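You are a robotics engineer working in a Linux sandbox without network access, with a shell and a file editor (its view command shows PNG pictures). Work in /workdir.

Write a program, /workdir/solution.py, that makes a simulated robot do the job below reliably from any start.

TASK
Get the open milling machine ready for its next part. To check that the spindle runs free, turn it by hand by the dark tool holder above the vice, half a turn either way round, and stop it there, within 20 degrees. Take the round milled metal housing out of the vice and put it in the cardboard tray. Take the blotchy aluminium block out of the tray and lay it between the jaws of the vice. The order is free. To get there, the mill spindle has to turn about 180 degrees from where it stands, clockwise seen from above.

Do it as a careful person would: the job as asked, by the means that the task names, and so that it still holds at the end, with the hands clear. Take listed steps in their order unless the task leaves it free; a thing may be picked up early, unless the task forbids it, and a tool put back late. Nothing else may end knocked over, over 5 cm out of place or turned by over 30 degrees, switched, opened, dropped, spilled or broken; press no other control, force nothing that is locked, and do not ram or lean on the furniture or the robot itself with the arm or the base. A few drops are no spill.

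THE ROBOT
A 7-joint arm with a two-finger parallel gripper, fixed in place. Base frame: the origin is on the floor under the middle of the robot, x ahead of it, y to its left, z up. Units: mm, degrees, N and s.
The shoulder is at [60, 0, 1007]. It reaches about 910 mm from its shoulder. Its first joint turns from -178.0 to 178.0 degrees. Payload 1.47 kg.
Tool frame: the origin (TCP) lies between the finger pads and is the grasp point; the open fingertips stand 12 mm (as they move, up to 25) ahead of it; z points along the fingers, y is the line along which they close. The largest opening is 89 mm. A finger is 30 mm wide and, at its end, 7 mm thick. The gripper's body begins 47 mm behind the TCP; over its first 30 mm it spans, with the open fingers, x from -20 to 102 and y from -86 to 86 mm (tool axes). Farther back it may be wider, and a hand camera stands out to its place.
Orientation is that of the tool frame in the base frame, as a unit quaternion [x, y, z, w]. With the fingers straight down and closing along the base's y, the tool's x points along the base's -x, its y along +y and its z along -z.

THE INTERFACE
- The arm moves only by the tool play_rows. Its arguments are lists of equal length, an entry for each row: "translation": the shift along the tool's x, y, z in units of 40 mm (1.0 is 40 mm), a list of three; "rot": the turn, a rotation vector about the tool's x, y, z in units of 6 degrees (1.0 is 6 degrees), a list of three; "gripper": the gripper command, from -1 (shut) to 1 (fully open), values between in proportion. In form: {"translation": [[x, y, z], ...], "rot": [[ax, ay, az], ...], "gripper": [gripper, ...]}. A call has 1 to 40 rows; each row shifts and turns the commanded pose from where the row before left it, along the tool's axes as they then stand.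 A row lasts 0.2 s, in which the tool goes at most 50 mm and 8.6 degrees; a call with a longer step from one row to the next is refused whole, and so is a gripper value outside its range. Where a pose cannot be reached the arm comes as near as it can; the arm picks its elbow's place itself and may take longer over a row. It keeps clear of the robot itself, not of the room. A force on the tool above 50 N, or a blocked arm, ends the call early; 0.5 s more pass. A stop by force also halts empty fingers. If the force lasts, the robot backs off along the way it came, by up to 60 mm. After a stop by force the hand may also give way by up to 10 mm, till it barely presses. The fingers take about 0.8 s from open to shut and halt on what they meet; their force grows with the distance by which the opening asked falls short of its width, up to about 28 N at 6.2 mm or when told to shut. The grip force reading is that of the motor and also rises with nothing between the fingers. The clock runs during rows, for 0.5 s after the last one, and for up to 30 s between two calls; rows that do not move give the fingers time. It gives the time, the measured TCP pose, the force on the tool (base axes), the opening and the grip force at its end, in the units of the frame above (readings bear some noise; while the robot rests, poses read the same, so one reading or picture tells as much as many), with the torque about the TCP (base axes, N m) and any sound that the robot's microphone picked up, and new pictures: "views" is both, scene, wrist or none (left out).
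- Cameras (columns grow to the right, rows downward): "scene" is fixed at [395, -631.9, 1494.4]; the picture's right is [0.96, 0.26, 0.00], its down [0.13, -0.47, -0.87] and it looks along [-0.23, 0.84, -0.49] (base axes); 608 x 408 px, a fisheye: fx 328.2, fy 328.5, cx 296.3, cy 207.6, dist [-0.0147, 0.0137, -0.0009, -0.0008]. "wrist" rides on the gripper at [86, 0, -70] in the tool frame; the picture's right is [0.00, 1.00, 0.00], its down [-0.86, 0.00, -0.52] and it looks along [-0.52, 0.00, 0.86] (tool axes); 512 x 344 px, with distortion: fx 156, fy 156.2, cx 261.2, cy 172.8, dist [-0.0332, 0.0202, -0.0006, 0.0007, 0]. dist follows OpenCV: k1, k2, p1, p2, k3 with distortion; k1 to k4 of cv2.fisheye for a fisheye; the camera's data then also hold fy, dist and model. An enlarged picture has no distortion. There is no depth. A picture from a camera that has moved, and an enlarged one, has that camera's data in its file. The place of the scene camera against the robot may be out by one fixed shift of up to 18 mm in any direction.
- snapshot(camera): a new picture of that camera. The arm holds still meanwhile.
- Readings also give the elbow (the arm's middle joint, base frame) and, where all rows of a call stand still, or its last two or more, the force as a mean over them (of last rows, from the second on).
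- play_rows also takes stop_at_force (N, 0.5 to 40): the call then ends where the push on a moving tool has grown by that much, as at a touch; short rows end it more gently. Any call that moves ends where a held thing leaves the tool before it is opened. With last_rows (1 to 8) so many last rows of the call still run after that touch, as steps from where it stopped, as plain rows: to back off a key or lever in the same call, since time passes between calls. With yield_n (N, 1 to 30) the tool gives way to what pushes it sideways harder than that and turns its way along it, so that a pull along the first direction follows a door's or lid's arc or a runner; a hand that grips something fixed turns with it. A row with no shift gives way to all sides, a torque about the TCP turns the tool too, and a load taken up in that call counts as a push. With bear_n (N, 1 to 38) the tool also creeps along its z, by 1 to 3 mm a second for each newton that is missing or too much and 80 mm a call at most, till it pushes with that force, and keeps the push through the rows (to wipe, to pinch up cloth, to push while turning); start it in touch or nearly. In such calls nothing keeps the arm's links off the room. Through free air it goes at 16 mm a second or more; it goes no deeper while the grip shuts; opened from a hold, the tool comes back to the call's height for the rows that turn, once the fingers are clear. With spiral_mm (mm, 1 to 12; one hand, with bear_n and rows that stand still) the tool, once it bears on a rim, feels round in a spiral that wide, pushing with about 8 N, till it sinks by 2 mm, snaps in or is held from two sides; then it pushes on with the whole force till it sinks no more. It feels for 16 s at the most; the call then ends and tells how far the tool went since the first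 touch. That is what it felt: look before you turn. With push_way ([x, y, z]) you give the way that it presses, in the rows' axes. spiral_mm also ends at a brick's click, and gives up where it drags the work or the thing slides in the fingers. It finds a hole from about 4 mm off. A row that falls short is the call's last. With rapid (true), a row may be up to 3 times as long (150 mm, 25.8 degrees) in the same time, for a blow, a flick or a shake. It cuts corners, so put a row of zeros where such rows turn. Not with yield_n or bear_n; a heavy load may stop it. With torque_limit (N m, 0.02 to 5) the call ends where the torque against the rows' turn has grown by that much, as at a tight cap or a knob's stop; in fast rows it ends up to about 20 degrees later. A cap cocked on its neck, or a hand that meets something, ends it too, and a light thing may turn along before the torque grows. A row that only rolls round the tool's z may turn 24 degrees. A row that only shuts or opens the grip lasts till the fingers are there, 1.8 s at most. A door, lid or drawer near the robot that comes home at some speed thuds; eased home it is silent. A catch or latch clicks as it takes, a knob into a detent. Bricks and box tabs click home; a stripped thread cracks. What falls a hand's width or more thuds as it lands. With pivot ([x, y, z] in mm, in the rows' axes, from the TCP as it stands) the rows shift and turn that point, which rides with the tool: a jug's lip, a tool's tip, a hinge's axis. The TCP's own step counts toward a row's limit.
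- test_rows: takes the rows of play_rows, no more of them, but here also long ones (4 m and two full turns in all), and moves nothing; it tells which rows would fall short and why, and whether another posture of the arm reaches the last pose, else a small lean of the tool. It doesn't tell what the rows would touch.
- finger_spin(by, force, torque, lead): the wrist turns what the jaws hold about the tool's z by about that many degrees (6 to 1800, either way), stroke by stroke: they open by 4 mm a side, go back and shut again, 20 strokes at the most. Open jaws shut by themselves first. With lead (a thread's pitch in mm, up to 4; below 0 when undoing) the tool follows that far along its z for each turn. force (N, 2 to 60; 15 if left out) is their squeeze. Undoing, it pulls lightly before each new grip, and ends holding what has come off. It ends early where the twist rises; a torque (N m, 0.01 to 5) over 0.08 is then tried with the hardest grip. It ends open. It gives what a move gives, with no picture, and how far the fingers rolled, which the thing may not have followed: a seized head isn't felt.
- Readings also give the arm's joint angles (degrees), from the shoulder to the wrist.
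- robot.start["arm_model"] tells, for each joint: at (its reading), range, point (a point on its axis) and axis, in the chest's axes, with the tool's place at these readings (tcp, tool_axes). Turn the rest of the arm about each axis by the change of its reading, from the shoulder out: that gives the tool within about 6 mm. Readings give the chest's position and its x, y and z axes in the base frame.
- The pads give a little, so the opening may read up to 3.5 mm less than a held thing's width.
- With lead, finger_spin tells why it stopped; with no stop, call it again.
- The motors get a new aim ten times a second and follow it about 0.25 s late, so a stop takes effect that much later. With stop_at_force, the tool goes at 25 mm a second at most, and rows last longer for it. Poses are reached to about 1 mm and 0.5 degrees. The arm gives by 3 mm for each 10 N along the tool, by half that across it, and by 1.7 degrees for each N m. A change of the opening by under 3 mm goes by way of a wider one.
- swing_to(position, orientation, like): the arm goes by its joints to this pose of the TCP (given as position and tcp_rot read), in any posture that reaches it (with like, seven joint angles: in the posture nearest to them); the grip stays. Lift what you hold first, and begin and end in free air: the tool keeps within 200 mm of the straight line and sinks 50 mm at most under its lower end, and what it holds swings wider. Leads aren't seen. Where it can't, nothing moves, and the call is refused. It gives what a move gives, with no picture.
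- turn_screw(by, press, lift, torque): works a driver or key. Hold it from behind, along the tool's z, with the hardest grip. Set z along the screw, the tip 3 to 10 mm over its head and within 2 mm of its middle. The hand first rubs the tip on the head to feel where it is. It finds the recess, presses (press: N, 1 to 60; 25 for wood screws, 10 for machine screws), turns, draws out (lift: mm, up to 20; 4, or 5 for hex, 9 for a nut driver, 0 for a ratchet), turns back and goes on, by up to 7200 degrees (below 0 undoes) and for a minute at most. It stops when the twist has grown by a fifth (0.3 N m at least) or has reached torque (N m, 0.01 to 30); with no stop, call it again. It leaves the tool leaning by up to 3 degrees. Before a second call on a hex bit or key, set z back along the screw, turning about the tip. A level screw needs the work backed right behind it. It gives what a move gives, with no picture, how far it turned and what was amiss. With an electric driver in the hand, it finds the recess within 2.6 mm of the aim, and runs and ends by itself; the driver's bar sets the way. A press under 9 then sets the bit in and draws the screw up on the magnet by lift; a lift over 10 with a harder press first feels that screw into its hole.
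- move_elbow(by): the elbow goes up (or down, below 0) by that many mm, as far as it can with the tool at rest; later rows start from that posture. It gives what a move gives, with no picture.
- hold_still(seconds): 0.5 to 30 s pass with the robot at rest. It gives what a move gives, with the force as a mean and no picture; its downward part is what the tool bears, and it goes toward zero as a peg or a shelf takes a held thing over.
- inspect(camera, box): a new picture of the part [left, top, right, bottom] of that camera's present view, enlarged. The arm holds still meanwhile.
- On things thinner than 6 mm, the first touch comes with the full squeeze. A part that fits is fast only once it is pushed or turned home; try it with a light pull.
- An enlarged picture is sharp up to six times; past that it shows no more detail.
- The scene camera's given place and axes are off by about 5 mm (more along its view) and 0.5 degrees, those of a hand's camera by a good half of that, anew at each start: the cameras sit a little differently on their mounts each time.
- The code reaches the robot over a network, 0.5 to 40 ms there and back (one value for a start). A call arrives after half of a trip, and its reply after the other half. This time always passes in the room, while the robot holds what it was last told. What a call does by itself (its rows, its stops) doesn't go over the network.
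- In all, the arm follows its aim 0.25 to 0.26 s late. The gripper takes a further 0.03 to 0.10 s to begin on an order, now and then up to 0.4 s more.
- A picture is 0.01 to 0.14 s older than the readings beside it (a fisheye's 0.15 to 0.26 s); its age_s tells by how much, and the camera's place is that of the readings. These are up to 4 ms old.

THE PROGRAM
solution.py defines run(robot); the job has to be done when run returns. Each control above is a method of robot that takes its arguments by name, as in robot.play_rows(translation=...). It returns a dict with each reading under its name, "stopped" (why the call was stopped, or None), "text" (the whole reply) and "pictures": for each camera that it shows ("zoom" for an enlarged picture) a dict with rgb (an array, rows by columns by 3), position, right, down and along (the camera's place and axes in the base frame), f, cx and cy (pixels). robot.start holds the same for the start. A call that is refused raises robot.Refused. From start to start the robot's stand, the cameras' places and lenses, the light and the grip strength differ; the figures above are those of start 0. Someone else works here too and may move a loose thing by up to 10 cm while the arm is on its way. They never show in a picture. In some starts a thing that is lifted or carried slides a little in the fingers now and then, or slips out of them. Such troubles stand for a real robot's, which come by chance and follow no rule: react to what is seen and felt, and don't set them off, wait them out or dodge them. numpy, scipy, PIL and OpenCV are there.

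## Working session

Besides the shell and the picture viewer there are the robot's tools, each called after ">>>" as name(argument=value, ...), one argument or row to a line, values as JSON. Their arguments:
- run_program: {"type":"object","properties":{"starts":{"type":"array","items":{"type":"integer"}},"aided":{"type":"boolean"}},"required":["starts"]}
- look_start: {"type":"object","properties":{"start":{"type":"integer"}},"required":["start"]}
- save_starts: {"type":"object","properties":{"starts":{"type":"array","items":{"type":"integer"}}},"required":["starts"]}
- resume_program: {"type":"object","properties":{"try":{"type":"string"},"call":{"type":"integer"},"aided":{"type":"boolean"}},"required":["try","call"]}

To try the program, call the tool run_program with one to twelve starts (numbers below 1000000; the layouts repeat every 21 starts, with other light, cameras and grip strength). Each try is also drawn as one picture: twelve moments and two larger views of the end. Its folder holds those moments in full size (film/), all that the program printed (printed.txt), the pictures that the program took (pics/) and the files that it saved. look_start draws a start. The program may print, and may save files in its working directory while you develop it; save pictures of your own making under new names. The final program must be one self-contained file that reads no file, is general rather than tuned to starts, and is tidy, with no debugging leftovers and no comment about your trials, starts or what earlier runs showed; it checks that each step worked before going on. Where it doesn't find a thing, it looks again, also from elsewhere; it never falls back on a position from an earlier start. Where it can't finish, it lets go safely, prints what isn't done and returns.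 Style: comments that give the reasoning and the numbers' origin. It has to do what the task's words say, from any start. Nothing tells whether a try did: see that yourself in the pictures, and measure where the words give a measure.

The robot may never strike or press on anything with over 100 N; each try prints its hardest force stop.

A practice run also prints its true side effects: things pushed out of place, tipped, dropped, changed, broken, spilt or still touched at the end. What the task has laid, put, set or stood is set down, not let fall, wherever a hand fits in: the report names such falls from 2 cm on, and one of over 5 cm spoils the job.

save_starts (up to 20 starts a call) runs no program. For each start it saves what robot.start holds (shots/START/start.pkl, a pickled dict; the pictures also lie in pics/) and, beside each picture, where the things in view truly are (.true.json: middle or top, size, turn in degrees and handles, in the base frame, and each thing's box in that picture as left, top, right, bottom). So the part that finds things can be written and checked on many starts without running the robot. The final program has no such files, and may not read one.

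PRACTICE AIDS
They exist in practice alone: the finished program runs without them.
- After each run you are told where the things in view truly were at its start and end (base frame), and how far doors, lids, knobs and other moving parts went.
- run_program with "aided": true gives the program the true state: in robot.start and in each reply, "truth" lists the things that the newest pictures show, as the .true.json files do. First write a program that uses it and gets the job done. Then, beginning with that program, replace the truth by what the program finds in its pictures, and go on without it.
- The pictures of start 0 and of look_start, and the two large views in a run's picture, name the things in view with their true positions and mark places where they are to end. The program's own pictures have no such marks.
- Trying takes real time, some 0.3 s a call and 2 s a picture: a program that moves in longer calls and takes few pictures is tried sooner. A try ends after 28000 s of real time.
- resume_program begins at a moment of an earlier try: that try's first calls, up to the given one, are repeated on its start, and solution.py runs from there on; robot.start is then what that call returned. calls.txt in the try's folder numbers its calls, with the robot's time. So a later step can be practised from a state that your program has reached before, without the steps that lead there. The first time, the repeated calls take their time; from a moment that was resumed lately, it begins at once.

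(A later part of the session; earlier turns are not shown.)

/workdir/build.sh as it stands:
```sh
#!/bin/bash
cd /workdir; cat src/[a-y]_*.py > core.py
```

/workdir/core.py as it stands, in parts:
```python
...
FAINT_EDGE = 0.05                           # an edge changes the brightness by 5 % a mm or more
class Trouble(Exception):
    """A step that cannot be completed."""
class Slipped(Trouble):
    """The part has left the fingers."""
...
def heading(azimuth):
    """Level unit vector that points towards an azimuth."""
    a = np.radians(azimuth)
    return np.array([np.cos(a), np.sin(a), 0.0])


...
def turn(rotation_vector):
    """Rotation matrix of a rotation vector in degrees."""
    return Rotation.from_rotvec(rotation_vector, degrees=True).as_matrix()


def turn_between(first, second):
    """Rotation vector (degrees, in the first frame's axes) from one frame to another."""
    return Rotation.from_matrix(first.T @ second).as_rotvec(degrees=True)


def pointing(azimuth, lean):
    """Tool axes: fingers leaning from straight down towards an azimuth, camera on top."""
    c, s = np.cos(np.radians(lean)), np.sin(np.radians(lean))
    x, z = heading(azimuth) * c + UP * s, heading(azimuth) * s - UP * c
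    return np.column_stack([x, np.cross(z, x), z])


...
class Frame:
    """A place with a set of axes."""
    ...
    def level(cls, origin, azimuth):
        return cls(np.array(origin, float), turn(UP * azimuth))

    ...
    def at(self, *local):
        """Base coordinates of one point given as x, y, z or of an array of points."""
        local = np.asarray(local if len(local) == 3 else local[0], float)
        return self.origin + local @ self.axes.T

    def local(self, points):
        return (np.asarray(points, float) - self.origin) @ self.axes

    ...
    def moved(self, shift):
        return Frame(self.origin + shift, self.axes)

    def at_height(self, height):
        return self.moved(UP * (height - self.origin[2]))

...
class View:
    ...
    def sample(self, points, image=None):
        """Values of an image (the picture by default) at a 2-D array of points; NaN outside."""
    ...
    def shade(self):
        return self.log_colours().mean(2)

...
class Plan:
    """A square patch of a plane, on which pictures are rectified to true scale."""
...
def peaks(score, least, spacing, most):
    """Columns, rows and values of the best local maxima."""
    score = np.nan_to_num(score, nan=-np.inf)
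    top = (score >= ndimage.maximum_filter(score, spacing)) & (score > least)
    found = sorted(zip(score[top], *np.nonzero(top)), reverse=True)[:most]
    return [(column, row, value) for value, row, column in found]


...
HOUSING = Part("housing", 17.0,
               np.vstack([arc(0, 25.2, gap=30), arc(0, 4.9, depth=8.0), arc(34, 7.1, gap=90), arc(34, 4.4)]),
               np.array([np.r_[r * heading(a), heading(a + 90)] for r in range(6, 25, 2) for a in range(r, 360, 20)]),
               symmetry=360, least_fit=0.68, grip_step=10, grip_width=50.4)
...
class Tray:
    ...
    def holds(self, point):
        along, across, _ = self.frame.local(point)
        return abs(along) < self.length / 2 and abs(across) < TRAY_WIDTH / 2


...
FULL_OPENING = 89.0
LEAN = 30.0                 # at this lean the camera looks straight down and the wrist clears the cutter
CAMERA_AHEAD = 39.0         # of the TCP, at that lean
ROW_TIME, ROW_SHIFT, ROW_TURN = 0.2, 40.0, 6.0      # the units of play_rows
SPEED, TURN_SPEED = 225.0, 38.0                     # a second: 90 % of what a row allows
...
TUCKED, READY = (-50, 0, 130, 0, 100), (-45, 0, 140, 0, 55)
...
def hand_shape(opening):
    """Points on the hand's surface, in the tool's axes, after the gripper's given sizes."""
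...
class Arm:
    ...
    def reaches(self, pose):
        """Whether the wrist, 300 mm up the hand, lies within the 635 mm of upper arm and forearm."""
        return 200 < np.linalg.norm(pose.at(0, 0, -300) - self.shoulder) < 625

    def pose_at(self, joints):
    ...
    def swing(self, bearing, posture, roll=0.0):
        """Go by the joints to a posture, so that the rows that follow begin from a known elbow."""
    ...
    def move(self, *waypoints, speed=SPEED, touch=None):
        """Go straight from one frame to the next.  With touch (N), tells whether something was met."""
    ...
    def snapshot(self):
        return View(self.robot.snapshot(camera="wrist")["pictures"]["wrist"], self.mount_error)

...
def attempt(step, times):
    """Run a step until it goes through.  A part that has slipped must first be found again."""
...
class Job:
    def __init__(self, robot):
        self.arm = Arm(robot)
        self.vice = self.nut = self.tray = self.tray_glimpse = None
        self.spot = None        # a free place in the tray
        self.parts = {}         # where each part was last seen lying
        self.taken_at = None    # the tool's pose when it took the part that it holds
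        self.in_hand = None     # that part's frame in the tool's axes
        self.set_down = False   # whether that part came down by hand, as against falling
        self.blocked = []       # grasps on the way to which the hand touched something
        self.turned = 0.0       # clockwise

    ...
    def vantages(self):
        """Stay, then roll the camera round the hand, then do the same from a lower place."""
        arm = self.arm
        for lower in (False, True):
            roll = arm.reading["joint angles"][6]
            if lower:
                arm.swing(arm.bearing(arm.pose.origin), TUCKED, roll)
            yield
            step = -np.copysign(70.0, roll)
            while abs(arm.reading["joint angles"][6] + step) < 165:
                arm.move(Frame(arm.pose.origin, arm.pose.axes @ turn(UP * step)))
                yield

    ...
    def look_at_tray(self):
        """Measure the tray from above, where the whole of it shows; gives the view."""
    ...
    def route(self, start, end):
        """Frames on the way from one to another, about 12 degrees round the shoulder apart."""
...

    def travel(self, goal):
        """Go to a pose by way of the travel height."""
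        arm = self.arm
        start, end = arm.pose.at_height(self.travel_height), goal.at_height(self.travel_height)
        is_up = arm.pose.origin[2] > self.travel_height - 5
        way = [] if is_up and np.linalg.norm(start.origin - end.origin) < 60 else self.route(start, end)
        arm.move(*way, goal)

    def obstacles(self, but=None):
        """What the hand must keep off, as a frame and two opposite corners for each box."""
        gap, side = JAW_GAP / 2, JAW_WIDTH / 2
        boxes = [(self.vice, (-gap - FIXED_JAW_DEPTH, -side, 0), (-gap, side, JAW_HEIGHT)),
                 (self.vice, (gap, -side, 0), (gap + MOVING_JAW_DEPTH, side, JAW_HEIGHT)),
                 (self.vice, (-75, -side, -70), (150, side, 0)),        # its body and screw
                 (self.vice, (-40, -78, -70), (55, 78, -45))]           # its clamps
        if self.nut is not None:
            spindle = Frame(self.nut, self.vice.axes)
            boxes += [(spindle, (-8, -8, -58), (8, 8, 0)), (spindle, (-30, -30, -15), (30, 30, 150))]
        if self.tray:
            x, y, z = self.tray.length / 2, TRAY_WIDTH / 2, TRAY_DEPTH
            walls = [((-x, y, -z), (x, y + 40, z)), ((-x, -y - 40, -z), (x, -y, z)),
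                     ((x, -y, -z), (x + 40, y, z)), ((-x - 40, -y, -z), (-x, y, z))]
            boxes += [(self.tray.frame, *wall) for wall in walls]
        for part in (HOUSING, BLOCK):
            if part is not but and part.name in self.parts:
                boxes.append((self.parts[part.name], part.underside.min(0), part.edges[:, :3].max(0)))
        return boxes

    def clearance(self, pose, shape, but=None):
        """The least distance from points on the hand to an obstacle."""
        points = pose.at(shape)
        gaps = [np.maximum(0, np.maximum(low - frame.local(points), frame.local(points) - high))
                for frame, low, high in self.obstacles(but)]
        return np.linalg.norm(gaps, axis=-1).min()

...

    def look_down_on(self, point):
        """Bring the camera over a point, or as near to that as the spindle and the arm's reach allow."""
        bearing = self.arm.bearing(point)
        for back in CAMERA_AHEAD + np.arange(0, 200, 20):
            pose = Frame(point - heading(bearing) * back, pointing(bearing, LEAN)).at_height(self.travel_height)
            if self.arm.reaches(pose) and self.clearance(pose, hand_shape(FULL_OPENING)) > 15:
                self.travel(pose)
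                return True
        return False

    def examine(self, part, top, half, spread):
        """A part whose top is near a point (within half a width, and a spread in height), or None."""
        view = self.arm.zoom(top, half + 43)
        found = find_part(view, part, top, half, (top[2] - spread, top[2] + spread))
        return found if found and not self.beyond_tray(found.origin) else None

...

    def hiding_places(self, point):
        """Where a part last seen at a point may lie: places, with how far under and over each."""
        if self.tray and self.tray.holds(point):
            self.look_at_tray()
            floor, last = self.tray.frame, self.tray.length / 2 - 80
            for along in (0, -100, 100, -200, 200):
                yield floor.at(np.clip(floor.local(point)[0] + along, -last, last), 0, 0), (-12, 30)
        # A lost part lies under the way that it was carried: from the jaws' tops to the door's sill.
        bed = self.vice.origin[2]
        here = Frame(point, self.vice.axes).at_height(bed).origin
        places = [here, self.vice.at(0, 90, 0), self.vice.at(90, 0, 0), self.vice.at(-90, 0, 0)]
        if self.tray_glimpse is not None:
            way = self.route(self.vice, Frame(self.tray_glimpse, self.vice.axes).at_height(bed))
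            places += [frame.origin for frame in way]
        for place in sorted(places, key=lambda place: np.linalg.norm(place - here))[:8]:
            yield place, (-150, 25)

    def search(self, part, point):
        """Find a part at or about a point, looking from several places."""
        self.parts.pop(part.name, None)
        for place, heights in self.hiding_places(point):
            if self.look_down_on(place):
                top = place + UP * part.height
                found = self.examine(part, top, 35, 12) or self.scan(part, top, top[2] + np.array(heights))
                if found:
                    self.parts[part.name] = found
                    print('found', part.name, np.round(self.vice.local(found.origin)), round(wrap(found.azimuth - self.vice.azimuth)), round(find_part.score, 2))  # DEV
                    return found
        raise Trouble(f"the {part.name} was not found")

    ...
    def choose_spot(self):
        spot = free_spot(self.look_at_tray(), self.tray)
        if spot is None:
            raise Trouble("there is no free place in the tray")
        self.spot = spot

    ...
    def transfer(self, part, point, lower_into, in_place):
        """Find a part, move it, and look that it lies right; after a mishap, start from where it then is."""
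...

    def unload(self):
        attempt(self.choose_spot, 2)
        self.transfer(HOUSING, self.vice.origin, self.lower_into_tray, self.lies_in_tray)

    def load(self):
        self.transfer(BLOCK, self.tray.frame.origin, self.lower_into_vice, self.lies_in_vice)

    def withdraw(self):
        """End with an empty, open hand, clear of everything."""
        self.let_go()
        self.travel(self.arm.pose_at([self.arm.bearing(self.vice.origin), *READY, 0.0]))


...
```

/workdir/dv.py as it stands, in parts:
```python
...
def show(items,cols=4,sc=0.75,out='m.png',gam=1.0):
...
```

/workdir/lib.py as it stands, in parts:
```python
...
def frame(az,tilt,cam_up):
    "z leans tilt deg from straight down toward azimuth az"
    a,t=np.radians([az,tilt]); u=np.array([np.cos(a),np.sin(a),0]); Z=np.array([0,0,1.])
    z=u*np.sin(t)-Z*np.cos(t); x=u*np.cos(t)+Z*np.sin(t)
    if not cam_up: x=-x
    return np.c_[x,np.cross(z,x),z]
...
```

>>> run_program(
  starts=[100,101,102,103,104,105,106,107],
)

```text
start 100: the program ran to its end; ended at 175 s after 132 calls; force stops 0; side effects: none; picture: runs/023_start100/film.png
truly, at the start (base frame, mm): mill spindle middle [467.0, 325.0, 1273.0], turned to 0.0 degrees (shut 0.0, open 360.0); milled metal housing middle [462.0, 320.0, 944.0], turned -135.0 degrees; cardboard tray middle [253.0, -526.0, 886.0], turned -136.0 degrees; tarnished aluminium block middle [233.0, -505.0, 873.0], turned -135.0 degrees; machine vice top [467.0, 325.0, 930.0], turned -135.0 degrees; screen console middle [327.0, -201.0, 902.0], turned -135.0 degrees; console run button middle [311.0, -325.0, 940.0], slid to -0.0 (shut 0.0, open 2.0); braided console lead middle [178.0, -187.0, 845.0]
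truly, at the end (base frame, mm): mill spindle middle [467.0, 325.0, 1272.0], turned to 178.4 degrees (shut 0.0, open 360.0); milled metal housing middle [734.0, 176.0, 868.0], turned -75.0 degrees; cardboard tray middle [253.0, -526.0, 886.0], turned -136.0 degrees; tarnished aluminium block middle [233.0, -505.0, 873.0], turned -135.0 degrees; machine vice top [467.0, 325.0, 930.0], turned -135.0 degrees; vice jaw middle [505.0, 364.0, 935.0], slid to 0.0 (shut 0.0, open 19.0)
truly, parts that move: mill spindle turns from 0 (shut) to 360 (open) degrees: 0 at the start, 0 to 178.4 on the way, 178.4 at the end; console run button slides from 0 (shut) to 2 (open) mm: -0 at the start, -0 to -0 on the way, -0 at the end; vice jaw slides from 0 (shut) to 19 (open) mm: 0 at the start, 0 to 0 on the way, 0 at the end; spindle head slides from 0 (shut) to 250 (open) mm: 0 at the start, 0 to 0.9 on the way, 0.9 at the end
vice [467.4 325.7 928.3] 45.2 5 0.18
nut [ -1.  -0. 327.]
turned 179 170
tray [-756. -450.  -65.] 436
found housing [ 1. -1. 22.] 180 0.92
grasp [ 3. -2. 30.] -10 50.7 0.91 fz 0.2
Trying again: the part slipped out of the fingers
at [ -72. -151.   85.]
Gave up putting the housing in the tray: the housing was not found
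Not done: putting the housing in the tray; laying the block in the vice
175.3

start 101: the program ran to its end; ended at 195 s after 139 calls; force stops 0; side effects: none; picture: runs/023_start101/film.png
truly, at the start (base frame, mm): mill spindle middle [467.0, 325.0, 1273.0], turned to 0.0 degrees (shut 0.0, open 360.0); milled metal housing middle [462.0, 320.0, 944.0], turned -135.0 degrees; cardboard tray middle [253.0, -526.0, 886.0], turned -136.0 degrees; tarnished aluminium block middle [233.0, -505.0, 873.0], turned -135.0 degrees; machine vice top [467.0, 325.0, 930.0], turned -135.0 degrees; screen console middle [327.0, -201.0, 902.0], turned -135.0 degrees; console run button middle [311.0, -325.0, 940.0], slid to -0.0 (shut 0.0, open 2.0); braided console lead middle [178.0, -187.0, 845.0]
truly, at the end (base frame, mm): mill spindle middle [467.0, 325.0, 1272.0], turned to 179.0 degrees (shut 0.0, open 360.0); milled metal housing middle [311.0, -585.0, 871.0], turned 145.0 degrees; cardboard tray middle [254.0, -526.0, 886.0], turned -136.0 degrees; tarnished aluminium block middle [467.0, 327.0, 940.0], turned -45.0 degrees; machine vice top [467.0, 325.0, 930.0], turned -135.0 degrees; vice jaw middle [505.0, 364.0, 935.0], slid to 0.0 (shut 0.0, open 19.0); vice valve middle [-21.0, 403.0, 1070.0], turned to 0.0 degrees (shut 0.0, open 90.0); cycle start button middle [-18.0, 407.0, 1290.0], slid to -0.0 (shut 0.0, open 4.0)
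truly, parts that move: mill spindle turns from 0 (shut) to 360 (open) degrees: 0 at the start, 0 to 179 on the way, 179 at the end; console run button slides from 0 (shut) to 2 (open) mm: -0 at the start, -0 to -0 on the way, -0 at the end; vice jaw slides from 0 (shut) to 19 (open) mm: 0 at the start, 0 to 0 on the way, 0 at the end; spindle head slides from 0 (shut) to 250 (open) mm: 0 at the start, 0 to 0.9 on the way, 0.9 at the end; vice valve turns from 0 (shut) to 90 (open) degrees: 0 at the start, 0 to 0 on the way, 0 at the end; cycle start button slides from 0 (shut) to 4 (open) mm: -0 at the start, -0 to -0 on the way, -0 at the end
vice [466.2 325.3 929.1] 45.0 5 0.09
nut [  1.  -1. 325.]
turned 180 177
tray [-752. -453.  -65.] 436
found housing [ 1. -0. 22.] 180 0.92
grasp [ 4. -1. 30.] -11 51.2 0.95 fz 0.7
touch 4.1
tray [-751. -452.  -61.] 432
found housing [-753. -542.  -48.] 100 1.0
tray [-752. -452.  -61.] 429
found block [-753. -422.  -47.] 0 0.97
grasp [-752. -425.  -40.] -90 63.8 0.96 fz -0.1
Trying again: the part slipped out of the fingers
at [-752. -425.   49.]
tray [-753. -452.  -61.] 431
found block [-753. -425.  -47.] 1 0.97
grasp [-753. -429.  -40.] -89 63.6 0.96 fz 0.5
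touch 6.7
found block [-0.  0. 21.] 90 0.93
The machine is ready.
195.4

start 102: the program ran to its end; ended at 211 s after 151 calls; force stops 0; side effects: none; picture: runs/023_start102/film.png
truly, at the start (base frame, mm): mill spindle middle [467.0, 325.0, 1273.0], turned to 0.0 degrees (shut 0.0, open 360.0); milled metal housing middle [462.0, 320.0, 944.0], turned -135.0 degrees; cardboard tray middle [253.0, -526.0, 886.0], turned -136.0 degrees; tarnished aluminium block middle [233.0, -505.0, 873.0], turned -135.0 degrees; machine vice top [467.0, 325.0, 930.0], turned -135.0 degrees; screen console middle [327.0, -201.0, 902.0], turned -135.0 degrees; console run button middle [311.0, -325.0, 940.0], slid to -0.0 (shut 0.0, open 2.0); braided console lead middle [178.0, -187.0, 845.0]
truly, at the end (base frame, mm): mill spindle middle [467.0, 325.0, 1272.0], turned to 178.7 degrees (shut 0.0, open 360.0); milled metal housing middle [310.0, -583.0, 871.0], turned 146.0 degrees; cardboard tray middle [253.0, -526.0, 886.0], turned -136.0 degrees; tarnished aluminium block middle [470.0, 326.0, 940.0], turned -45.0 degrees; machine vice top [467.0, 325.0, 930.0], turned -135.0 degrees; vice jaw middle [505.0, 364.0, 935.0], slid to 0.0 (shut 0.0, open 19.0); vice valve middle [-21.0, 403.0, 1070.0], turned to 0.0 degrees (shut 0.0, open 90.0); cycle start button middle [-18.0, 407.0, 1290.0], slid to -0.0 (shut 0.0, open 4.0)
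truly, parts that move: mill spindle turns from 0 (shut) to 360 (open) degrees: 0 at the start, -0.1 to 178.7 on the way, 178.7 at the end; console run button slides from 0 (shut) to 2 (open) mm: -0 at the start, -0 to -0 on the way, -0 at the end; vice jaw slides from 0 (shut) to 19 (open) mm: 0 at the start, 0 to 0 on the way, 0 at the end; spindle head slides from 0 (shut) to 250 (open) mm: 0 at the start, 0 to 0.8 on the way, 0.8 at the end; vice valve turns from 0 (shut) to 90 (open) degrees: 0 at the start, 0 to 0 on the way, 0 at the end; cycle start button slides from 0 (shut) to 4 (open) mm: -0 at the start, -0 to -0 on the way, -0 at the end
vice [467.1 325.7 929.4] 45.0 5 0.17
nut [  0.  -0. 325.]
turned 180 186
tray [-753. -452.  -66.] 436
found housing [ 1. -0. 22.] -180 0.91
grasp [ 2.  0. 29.] -10 50.6 0.93 fz 0.8
touch 12.4
tray [-752. -451.  -63.] 432
found housing [-752. -538.  -49.] 101 0.99
tray [-751. -451.  -63.] 431
found block [-753. -422.  -48.] 0 0.97
grasp [-752. -423.  -40.] -90 63.4 0.96 fz 0.5
Trying again: the part slipped out of the fingers
at [-752. -422.   69.]
tray [-752. -451.  -63.] 433
found block [-753. -423.  -48.] 0 0.97
grasp [-753. -426.  -41.] -90 63.7 0.96 fz -0.1
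Trying again: the part slipped out of the fingers
at [-588. -424.   86.]
found block [-741. -459.  -46.] 28 0.96
grasp [-743. -458.  -40.] -62 63.6 0.94 fz -0.5
touch 12.4
found block [ 2. -2. 20.] 90 0.91
The machine is ready.
211.4

start 103: the program ran to its end; ended at 165 s after 118 calls; force stops 0; side effects: none; picture: runs/023_start103/film.png
truly, at the start (base frame, mm): milled metal housing middle [250.0, 603.0, 944.0], turned -90.0 degrees; cardboard tray middle [701.0, -143.0, 886.0], turned -91.0 degrees; tarnished aluminium block middle [671.0, -142.0, 873.0], turned -90.0 degrees; machine vice top [250.0, 610.0, 930.0], turned -90.0 degrees; braided console lead middle [408.0, 44.0, 845.0]; console run button middle [600.0, 40.0, 940.0], slid to -0.0 (shut 0.0, open 2.0); screen console middle [524.0, 139.0, 902.0], turned -90.0 degrees
truly, at the end (base frame, mm): mill spindle middle [250.0, 610.0, 1272.0], turned to 178.4 degrees (shut 0.0, open 360.0); milled metal housing middle [785.0, -144.0, 871.0], turned -161.0 degrees; cardboard tray middle [701.0, -143.0, 886.0], turned -91.0 degrees; tarnished aluminium block middle [246.0, 609.0, 940.0], turned 0.0 degrees; machine vice top [250.0, 610.0, 930.0], turned -90.0 degrees; vice valve middle [-150.0, 320.0, 1070.0], turned to 0.0 degrees (shut 0.0, open 90.0); vice jaw middle [250.0, 665.0, 935.0], slid to 0.0 (shut 0.0, open 19.0); coolant reservoir lid middle [-150.0, 287.0, 826.0], turned to -0.0 degrees (shut 0.0, open 92.0)
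truly, parts that move: console run button slides from 0 (shut) to 2 (open) mm: -0 at the start, -0 to -0 on the way, -0 at the end; mill spindle turns from 0 (shut) to 360 (open) degrees: 0 at the start, 0 to 178.5 on the way, 178.4 at the end; vice jaw slides from 0 (shut) to 19 (open) mm: 0 at the start, 0 to 0 on the way, 0 at the end; coolant reservoir lid turns from 0 (shut) to 92 (open) degrees: -0 at the start, -0 to -0 on the way, -0 at the end; spindle head slides from 0 (shut) to 250 (open) mm: 0 at the start, 0 to 0.9 on the way, 0.9 at the end; vice valve turns from 0 (shut) to 90 (open) degrees: 0 at the start, 0 to 0 on the way, 0 at the end
vice [249.6 609.8 928.9] 90.1 5 0.14
nut [  1.  -0. 326.]
turned 180 183
tray [-753. -451.  -65.] 435
found housing [ 1. -0. 22.] 180 0.93
grasp [ 5. -3. 30.] -20 51.2 0.9 fz 0.2
touch 2.8
tray [-753. -450.  -65.] 436
found housing [-752. -542.  -49.] 109 0.99
tray [-753. -451.  -65.] 435
found block [-753. -420.  -48.] 0 0.97
grasp [-752. -422.  -40.] -90 63.7 0.95 fz 0.7
touch 0.4
found block [-1.  4. 20.] -90 0.94
The machine is ready.
165.4

start 104: the program ran to its end; ended at 172 s after 122 calls; force stops 0; side effects: none; picture: runs/023_start104/film.png
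truly, at the start (base frame, mm): mill spindle middle [467.0, 325.0, 1273.0], turned to 0.0 degrees (shut 0.0, open 360.0); milled metal housing middle [462.0, 320.0, 944.0], turned -135.0 degrees; cardboard tray middle [254.0, -526.0, 886.0], turned -136.0 degrees; tarnished aluminium block middle [233.0, -505.0, 873.0], turned -135.0 degrees; machine vice top [467.0, 325.0, 930.0], turned -135.0 degrees
truly, at the end (base frame, mm): mill spindle middle [467.0, 325.0, 1272.0], turned to 179.3 degrees (shut 0.0, open 360.0); milled metal housing middle [312.0, -584.0, 871.0], turned 145.0 degrees; cardboard tray middle [254.0, -526.0, 886.0], turned -136.0 degrees; tarnished aluminium block middle [467.0, 325.0, 940.0], turned -45.0 degrees; machine vice top [467.0, 325.0, 930.0], turned -135.0 degrees; vice jaw middle [505.0, 364.0, 935.0], slid to 0.0 (shut 0.0, open 19.0)
truly, parts that move: mill spindle turns from 0 (shut) to 360 (open) degrees: 0 at the start, 0 to 179.3 on the way, 179.3 at the end; console run button slides from 0 (shut) to 2 (open) mm: -0 at the start, -0 to -0 on the way, -0 at the end; vice jaw slides from 0 (shut) to 19 (open) mm: 0 at the start, 0 to 0 on the way, 0 at the end; spindle head slides from 0 (shut) to 250 (open) mm: 0 at the start, 0 to 0.9 on the way, 0.9 at the end
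vice [467.2 325.4 929.1] 45.0 5 0.1
nut [  0.  -0. 326.]
turned 180 177
tray [-752. -453.  -64.] 437
found housing [ 1. -0. 22.] 180 0.89
grasp [ 3. -1. 30.] -10 51.2 0.9 fz 0.2
touch 1.9
tray [-753. -453.  -61.] 433
found housing [-751. -542.  -49.] 100 0.99
tray [-753. -453.  -61.] 432
found block [-752. -422.  -48.] 0 0.97
grasp [-751. -426.  -40.] -90 63.7 0.96 fz -0.7
touch 0.0
found block [-1. -1. 19.] 90 0.9
The machine is ready.
172.0

start 105: the program ran to its end; ended at 164 s after 106 calls; force stops 0; side effects: none; picture: runs/023_start105/film.png
truly, at the start (base frame, mm): mill spindle middle [431.0, 361.0, 1273.0], turned to 0.0 degrees (shut 0.0, open 360.0); milled metal housing middle [426.0, 355.0, 944.0], turned -135.0 degrees; cardboard tray middle [218.0, -491.0, 886.0], turned -136.0 degrees; tarnished aluminium block middle [197.0, -469.0, 873.0], turned -135.0 degrees; machine vice top [431.0, 361.0, 930.0], turned -135.0 degrees; screen console middle [292.0, -166.0, 902.0], turned -135.0 degrees; console run button middle [276.0, -290.0, 940.0], slid to -0.0 (shut 0.0, open 2.0)
truly, at the end (base frame, mm): mill spindle middle [431.0, 361.0, 1272.0], turned to 177.9 degrees (shut 0.0, open 360.0); milled metal housing middle [277.0, -547.0, 871.0], turned 136.0 degrees; cardboard tray middle [218.0, -491.0, 886.0], turned -136.0 degrees; tarnished aluminium block middle [433.0, 361.0, 940.0], turned -45.0 degrees; machine vice top [431.0, 361.0, 930.0], turned -135.0 degrees; vice jaw middle [470.0, 399.0, 935.0], slid to 0.0 (shut 0.0, open 19.0)
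truly, parts that move: mill spindle turns from 0 (shut) to 360 (open) degrees: 0 at the start, 0 to 178 on the way, 177.9 at the end; console run button slides from 0 (shut) to 2 (open) mm: -0 at the start, -0 to -0 on the way, -0 at the end; vice jaw slides from 0 (shut) to 19 (open) mm: 0 at the start, 0 to 0 on the way, 0 at the end; cycle start button slides from 0 (shut) to 4 (open) mm: -0 at the start, -0 to -0 on the way, -0 at the end; spindle head slides from 0 (shut) to 250 (open) mm: 0 at the start, 0 to 1 on the way, 1 at the end
vice [431.1 361.4 928.4] 44.7 5 0.24
nut [  1.   0. 326.]
turned 180 181
tray [-750. -456.  -66.] 438
found housing [ 1. -1. 21.] 180 0.95
grasp [ 4.  2. 31.] 0 50.6 0.92 fz -0.2
touch 2.8
tray [-749. -456.  -62.] 433
found housing [-748. -545.  -48.] 92 0.99
tray [-749. -455.  -61.] 431
found block [-750. -426.  -48.] 0 0.97
grasp [-749. -429.  -40.] -90 63.6 0.96 fz 0.8
touch 0.8
found block [ 1. -1. 21.] 90 0.92
The machine is ready.
164.4

start 106: the program ran to its end; ended at 184 s after 136 calls; force stops 0; side effects: none; picture: runs/023_start106/film.png
truly, at the start (base frame, mm): mill spindle middle [502.0, 290.0, 1273.0], turned to 0.0 degrees (shut 0.0, open 360.0); milled metal housing middle [497.0, 285.0, 944.0], turned -135.0 degrees; cardboard tray middle [289.0, -561.0, 886.0], turned -136.0 degrees; tarnished aluminium block middle [268.0, -540.0, 873.0], turned -135.0 degrees; machine vice top [502.0, 290.0, 930.0], turned -135.0 degrees
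truly, at the end (base frame, mm): mill spindle middle [502.0, 290.0, 1272.0], turned to 181.6 degrees (shut 0.0, open 360.0); cardboard tray middle [289.0, -561.0, 886.0], turned -136.0 degrees; tarnished aluminium block middle [501.0, 291.0, 940.0], turned -45.0 degrees; machine vice top [502.0, 290.0, 930.0], turned -135.0 degrees; vice jaw middle [541.0, 329.0, 935.0], slid to 0.0 (shut 0.0, open 19.0); vice valve middle [14.0, 368.0, 1070.0], turned to 0.0 degrees (shut 0.0, open 90.0)
truly, parts that move: mill spindle turns from 0 (shut) to 360 (open) degrees: 0 at the start, 0 to 181.6 on the way, 181.6 at the end; console run button slides from 0 (shut) to 2 (open) mm: -0 at the start, -0 to -0 on the way, -0 at the end; vice jaw slides from 0 (shut) to 19 (open) mm: 0 at the start, 0 to 0 on the way, 0 at the end; vice valve turns from 0 (shut) to 90 (open) degrees: 0 at the start, 0 to 0 on the way, 0 at the end; spindle head slides from 0 (shut) to 250 (open) mm: 0 at the start, 0 to 1 on the way, 1 at the end
vice [501.8 290.8 928.8] 45.1 5 0.1
nut [  1.  -1. 325.]
turned 180 174
tray [-754. -451.  -66.] 438
found housing [ 1. -1. 22.] 180 0.92
grasp [ 4. -0. 32.] -10 51.0 0.94 fz -0.1
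touch 4.0
tray [-754. -451.  -65.] 437
found housing [-754. -540.  -48.] 100 1.0
tray [-753. -450.  -64.] 434
found block [-754. -420.  -48.] 0 0.97
grasp [-753. -424.  -38.] -90 63.6 0.96 fz 2.3
touch 1.1
found block [ 1.  2. 18.] 90 0.95
The machine is ready.
184.2

start 107: the program ran to its end; ended at 180 s after 123 calls; force stops 0; side effects: none; picture: runs/023_start107/film.png
truly, at the start (base frame, mm): mill spindle middle [467.0, 325.0, 1273.0], turned to 0.0 degrees (shut 0.0, open 360.0); milled metal housing middle [462.0, 320.0, 944.0], turned -135.0 degrees; cardboard tray middle [253.0, -526.0, 886.0], turned -136.0 degrees; tarnished aluminium block middle [233.0, -505.0, 873.0], turned -135.0 degrees; machine vice top [467.0, 325.0, 930.0], turned -135.0 degrees; screen console middle [327.0, -201.0, 902.0], turned -135.0 degrees; console run button middle [311.0, -325.0, 940.0], slid to -0.0 (shut 0.0, open 2.0); braided console lead middle [178.0, -187.0, 845.0]
truly, at the end (base frame, mm): mill spindle middle [467.0, 325.0, 1272.0], turned to 178.6 degrees (shut 0.0, open 360.0); milled metal housing middle [310.0, -585.0, 871.0], turned 145.0 degrees; cardboard tray middle [254.0, -526.0, 886.0], turned -136.0 degrees; tarnished aluminium block middle [463.0, 327.0, 940.0], turned -45.0 degrees; machine vice top [467.0, 325.0, 930.0], turned -135.0 degrees; vice jaw middle [505.0, 364.0, 935.0], slid to 0.0 (shut 0.0, open 19.0); cycle start button middle [-18.0, 407.0, 1290.0], slid to -0.0 (shut 0.0, open 4.0)
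truly, parts that move: mill spindle turns from 0 (shut) to 360 (open) degrees: 0 at the start, 0 to 178.6 on the way, 178.6 at the end; console run button slides from 0 (shut) to 2 (open) mm: -0 at the start, -0 to -0 on the way, -0 at the end; vice jaw slides from 0 (shut) to 19 (open) mm: 0 at the start, 0 to 0 on the way, 0 at the end; vice valve turns from 0 (shut) to 90 (open) degrees: 0 at the start, 0 to 0 on the way, 0 at the end; spindle head slides from 0 (shut) to 250 (open) mm: 0 at the start, 0 to 0.9 on the way, 0.9 at the end; cycle start button slides from 0 (shut) to 4 (open) mm: -0 at the start, -0 to -0 on the way, -0 at the end
vice [466.6 325.2 929.2] 44.8 5 0.09
nut [  0.   0. 325.]
turned 180 187
tray [-751. -455.  -66.] 438
found housing [ 1. -0. 22.] 180 0.87
grasp [ 4. -0. 30.] -10 50.9 0.92 fz -0.4
touch 4.9
tray [-750. -455.  -63.] 434
found housing [-751. -544.  -48.] 100 1.0
tray [-750. -454.  -61.] 429
found block [-751. -425.  -48.] 0 0.97
grasp [-750. -427.  -40.] -90 63.4 0.96 fz 0.5
Trying again: the part slipped out of the fingers
at [-752. -426.   23.]
tray [-750. -455.  -61.] 430
found block [-751. -425.  -47.] 0 0.98
grasp [-750. -430.  -40.] -90 63.3 0.96 fz -0.3
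touch 10.2
found block [-2.  4. 21.] 90 0.9
The machine is ready.
179.7
```

```bash
cd /workdir; ls runs/023_start100/pics | tail -n 24 | grep png | tr '\n' ' '; ls runs/023_start100/film; cat mont.py
```

```text
142_zoom.png 143_zoom.png 144_zoom.png 146_zoom.png 147_zoom.png 148_zoom.png 150_zoom.png 151_zoom.png 152_zoom.png 154_zoom.png 155_zoom.png 156_zoom.png 00_0s.png
01_13s.png
02_30s.png
03_41s.png
04_59s.png
05_70s.png
06_90s.png
07_101s.png
08_119s.png
09_134s.png
10_161s.png
11_175s.png
import sys
from PIL import Image,ImageDraw
import numpy as np
args=sys.argv[1:]; cols=3; gam=1.0; sc=1
while args[0].startswith('-'):
    a=args.pop(0)
    if a[1]=='c': cols=int(a[2:])
    if a[1]=='g': gam=float(a[2:])
    if a[1]=='s': sc=float(a[2:])
ims=[Image.open(f).convert('RGB') for f in args]
ims=[i.resize((int(i.width*sc),int(i.height*sc)),Image.LANCZOS) for i in ims]
w=max(i.width for i in ims);h=max(i.height for i in ims)
M=Image.new('RGB',(w*min(cols,len(ims)),h*((len(ims)+cols-1)//cols)))
for k,(f,i) in enumerate(zip(args,ims)):
    i=Image.fromarray((255*(np.array(i)/255.)**gam).astype('uint8'))
    ImageDraw.Draw(i).text((4,3),f.replace('runs/','').replace('pics/','')[-40:],fill=(255,255,0)); M.paste(i,(k%cols*w,k//cols*h))
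M.save('m.png')
```

View /workdir/runs/023_start100/film.png

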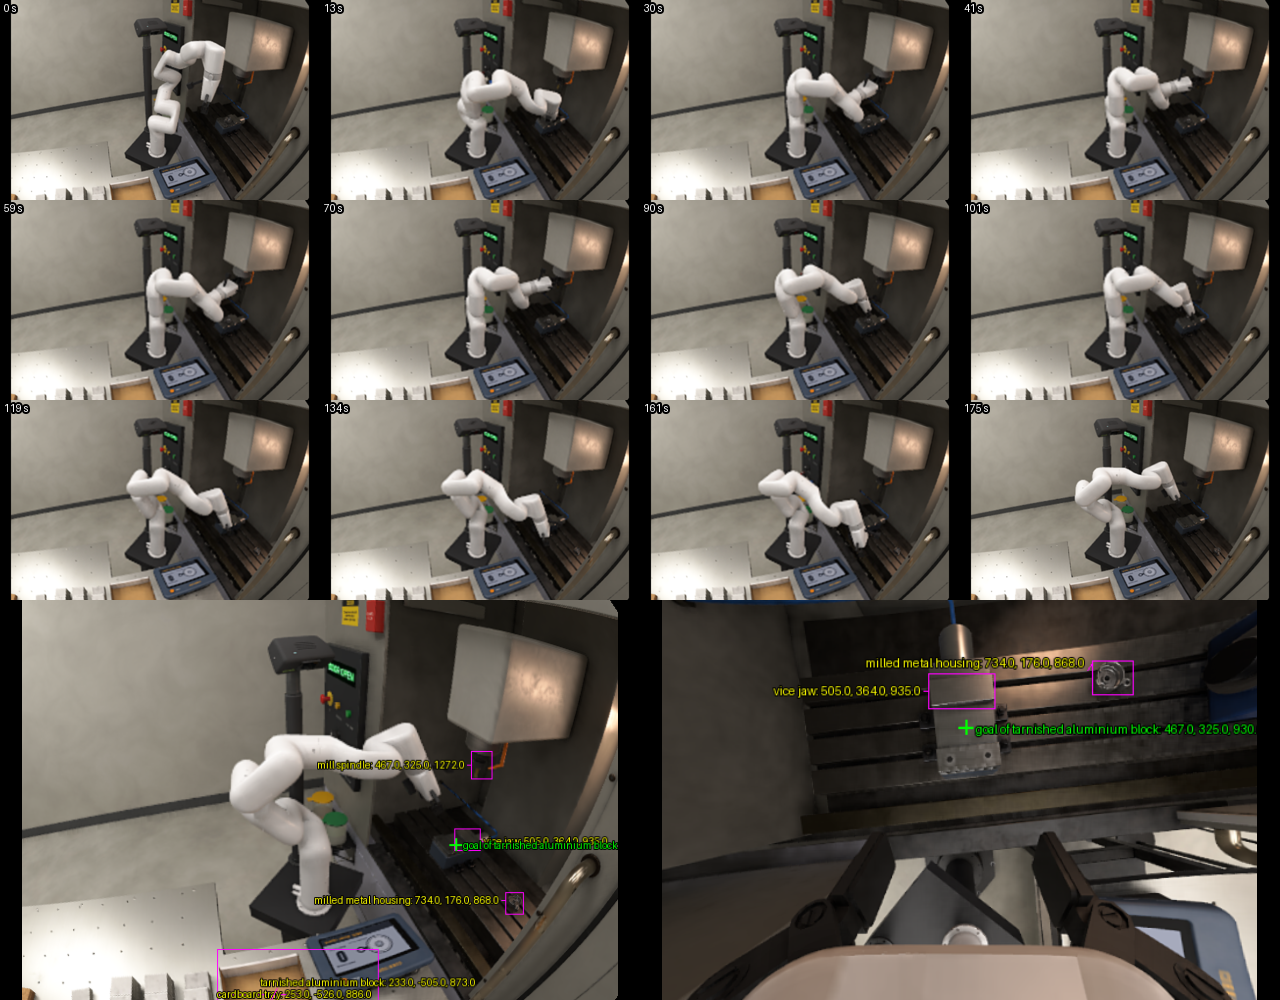

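```bash
cd /workdir; cp -r src src_bak1; python - <<'E'
p='src/c_parts.py'; s=open(p).read()
s+='''

def changes(before, after, height):
    """Places on a level plane where two pictures from one pose differ over a patch the size of a part."""
    plan = Plan(Frame.level([*after.position[:2], height], 0), 1.4 * (after.position[2] - height), 2.0)
    old, new = (view.sample(plan.points, cv2.GaussianBlur(view.shade(), (0, 0), 0.8)) for view in (before, after))
    # Poses repeat to 1 mm and 0.5 degrees, so each point is compared with all those within 4 mm.
    excess = np.maximum(new - ndimage.maximum_filter(old, 5), ndimage.minimum_filter(old, 5) - new)
    share = cv2.GaussianBlur(np.float32(np.nan_to_num(excess) > 2 * FAINT_EDGE), (0, 0), 15 / plan.step)
    changes.last = share  # DEV
    return [(plan.place(column, row), value) for column, row, value in peaks(share, 0.1, 30, 4)]
'''
open(p,'w').write(s)

p='src/f_job.py'; s=open(p).read()
s=s.replace('''        self.parts = {}         # where''','''        self.lookouts = {}      # for some bearings, a view of the surroundings before anything was carried
        self.parts = {}         # where''')
a=s.index("    def travel(self, goal):"); b=s.index("    def obstacles(")
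s=s[:a]+'''    def drawn_in(self, pose):
        """A pose at the travel height, drawn towards the shoulder as far as the route from vice to tray."""
        arm, ends = self.arm, [self.vice.origin, self.tray_glimpse]
        lane = [frame.origin for frame in self.route(*(Frame.level(end, 0) for end in ends if end is not None))]
        bearing = arm.bearing(pose.origin)
        radii = [np.linalg.norm((point - arm.shoulder)[:2]) for point in (pose.origin, *lane)]
        limit = np.interp(bearing, [arm.bearing(point) for point in lane], radii[1:], period=360)
        return pose.moved(heading(bearing) * min(limit - radii[0], 0)).at_height(self.travel_height)

    def travel(self, goal):
        """Go to a pose by way of the travel height."""
        arm = self.arm
        start, end = arm.pose.at_height(self.travel_height), goal.at_height(self.travel_height)
        if np.linalg.norm(start.origin - end.origin) > 60:
            arm.move(start, *self.route(self.drawn_in(start), self.drawn_in(end)), end, goal)
        else:
            arm.move(arm.pose.at_height(max(arm.pose.origin[2], goal.origin[2])), goal)

    def go_to_lookout(self, bearing):
        self.travel(self.arm.pose_at([bearing, *READY, 0.0]))
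        self.arm.swing(bearing, READY)

'''+s[b:]
a=s.index("    def look_down_on("); b=s.index("    def examine(")
s=s[:a]+'''    def look_down_on(self, point):
        """Bring the camera over a point, or as near to that as the room and the arm's reach allow."""
        arm, bearing = self.arm, self.arm.bearing(point)
        for back in CAMERA_AHEAD + np.arange(0, 200, 20):
            pose = Frame(point - heading(bearing) * back, pointing(bearing, LEAN)).at_height(self.travel_height)
            if arm.reaches(pose) and self.clearance(pose, hand_shape(FULL_OPENING)) > 15:
                self.travel(self.drawn_in(pose))
                if arm.move(pose, touch=8):         # beyond the route, the way is felt
                    arm.move(arm.pose.moved(-40 * heading(bearing)))
                return True
        return False

'''+s[b:]
a=s.index("    def hiding_places("); b=s.index("    def search(")
s=s[:a]+'''    def note_surroundings(self):
        """Take pictures from the vice round to the tray, against which a lost part will show."""
        if self.tray_glimpse is None:
            raise Trouble("the tray was not found")
        for bearing in np.linspace(self.arm.bearing(self.vice.origin), self.arm.bearing(self.tray_glimpse), 4):
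            self.arm.swing(bearing, READY)
            self.lookouts[bearing] = self.arm.snapshot()

    def hiding_places(self, point):
        """Where a part last seen at a point may lie: places, with how far under and over each."""
        in_tray = self.tray.holds(point)
        if in_tray:
            self.look_at_tray()
            yield self.tray.frame.at(self.tray.frame.local(point)[0], 0, 0), (-12, 30)
        else:
            # Under the route, a part can come to rest anywhere from the jaws' tops to the door's sill.
            yield Frame.level(point, 0).at_height(self.vice.origin[2]).origin, (-150, 25)
        found = []
        for bearing, before in self.lookouts.items():
            self.go_to_lookout(bearing)
            found += changes(before, self.arm.snapshot(), self.tray.frame.origin[2])
        print('changes', [(*np.round(self.vice.local(p)[:2]).astype(int).tolist(), round(float(v), 2)) for p, v in found])  # DEV
        for place, _ in sorted(found, key=lambda item: -item[1])[:6]:
            yield place, (-85, 90)
        for along in (-0.3, 0.3) if in_tray else ():
            yield self.tray.frame.at(along * self.tray.length, 0, 0), (-12, 30)

'''+s[b:]
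s=s.replace('''        arm = self.arm
        if self.tray_glimpse is None:
            raise Trouble("the tray was not found")
        for aside''','''        arm = self.arm
        for aside''')
s=s.replace('''    def unload(self):
''','''    def unload(self):
        self.note_surroundings()
''')
s=s.replace('''        self.travel(self.arm.pose_at([self.arm.bearing(self.vice.origin), *READY, 0.0]))''','''        self.go_to_lookout(self.arm.bearing(self.vice.origin))''')
s=s.replace('''        arm, ends = self.arm, [self.vice.origin, self.tray_glimpse]
        lane = [frame.origin for frame in self.route(*(Frame.level(end, 0) for end in ends if end is not None))]
''','''        arm, far_end = self.arm, self.vice.origin if self.tray_glimpse is None else self.tray_glimpse
        lane = [frame.origin for frame in self.route(self.vice, Frame(far_end, self.vice.axes))]
''')
open(p,'w').write(s)
E
./build.sh
cat > dev2.py <<'E'


# ---- dev harness: lets go of the part on purpose somewhere on the route, to practise the recovery
import pickle, random
def run(robot):
    job = Job(robot); arm = job.arm
    random.seed(int(abs(robot.start["position"][0]) * 1000 + robot.start["pictures"]["wrist"]["rgb"].sum()) + SEED)
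    attempt(job.find_bearings, 3)
    job.nut = job.vice.at(0, 0, 325)
    drops = {"left": DROPS}
    plain = job.travel
    def travel(goal):
        if not (arm.carrying and drops["left"]):
            return plain(goal)
        drops["left"] -= 1
        start, end = arm.pose.at_height(job.travel_height), goal.at_height(job.travel_height)
        if np.linalg.norm(start.origin - end.origin) <= 60:
            way = [start, start]
        else:
            way = [start, *job.route(job.drawn_in(start), job.drawn_in(end)), end, goal]
        rows, last, us = [], arm.pose, []
        for g in way:
            shift, rotation = last.local(g.origin), turn_between(last.axes, g.axes)
            count = max(1, int(np.ceil(max(np.linalg.norm(shift) / SPEED, np.linalg.norm(rotation) / TURN_SPEED) / ROW_TIME)))
            rows += [(shift @ turn(rotation * i / count) / count, rotation / count) for i in range(count)]
            us += [job.vice.local(last.origin + (g.origin - last.origin) * i / count)[0] for i in range(count)]
            last = g
        ok = [i for i in range(1, min(len(rows), 38)) if not any(AVOID[0] < u < AVOID[1] for u in us[i:i + 4])]
        k = random.choice(ok or [1])
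        rows = rows[:k + 2]
        grip = [-1.0] * k + [2 * (arm.width + 12) / FULL_OPENING - 1] * (len(rows) - k)
        arm.reading = robot.play_rows(translation=[(s / ROW_SHIFT).tolist() for s, _ in rows], rot=[(r / ROW_TURN).tolist() for _, r in rows], gripper=grip)
        arm.carrying = False
        arm.grip(FULL_OPENING)
        raise Slipped("DROP")
    job.travel = travel
    try:
        if WHAT == "housing":
            job.note_surroundings(); job.choose_spot()
            job.transfer(HOUSING, job.vice.origin, job.lower_into_tray, job.lies_in_tray)
            drops["left"] = DROPS
            job.load()
        else:
            drops["left"] = 0
            job.unload()
            drops["left"] = DROPS
            job.load()
    except Trouble as t:
        print("FAILED", t, arm.reading["time"])
    pickle.dump(dict(vice=(job.vice.origin, job.vice.axes), err=arm.mount_error), open("state.pkl", "wb"))
E
cat > mkdev.sh <<'E'
#!/bin/bash
# usage: mkdev.sh SEED DROPS WHAT
cd /workdir; ./build.sh; (grep -v "print('tray'\|print('vice'\|print('grasp'\|print('touch'" core.py; echo "SEED, DROPS, WHAT, AVOID = $1, $2, '$3', (-345, -215)"; cat dev2.py) > solution.py
E
chmod +x mkdev.sh; ./mkdev.sh 1 3 housing; python -c "import solution"
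```

```text
(no output)
```

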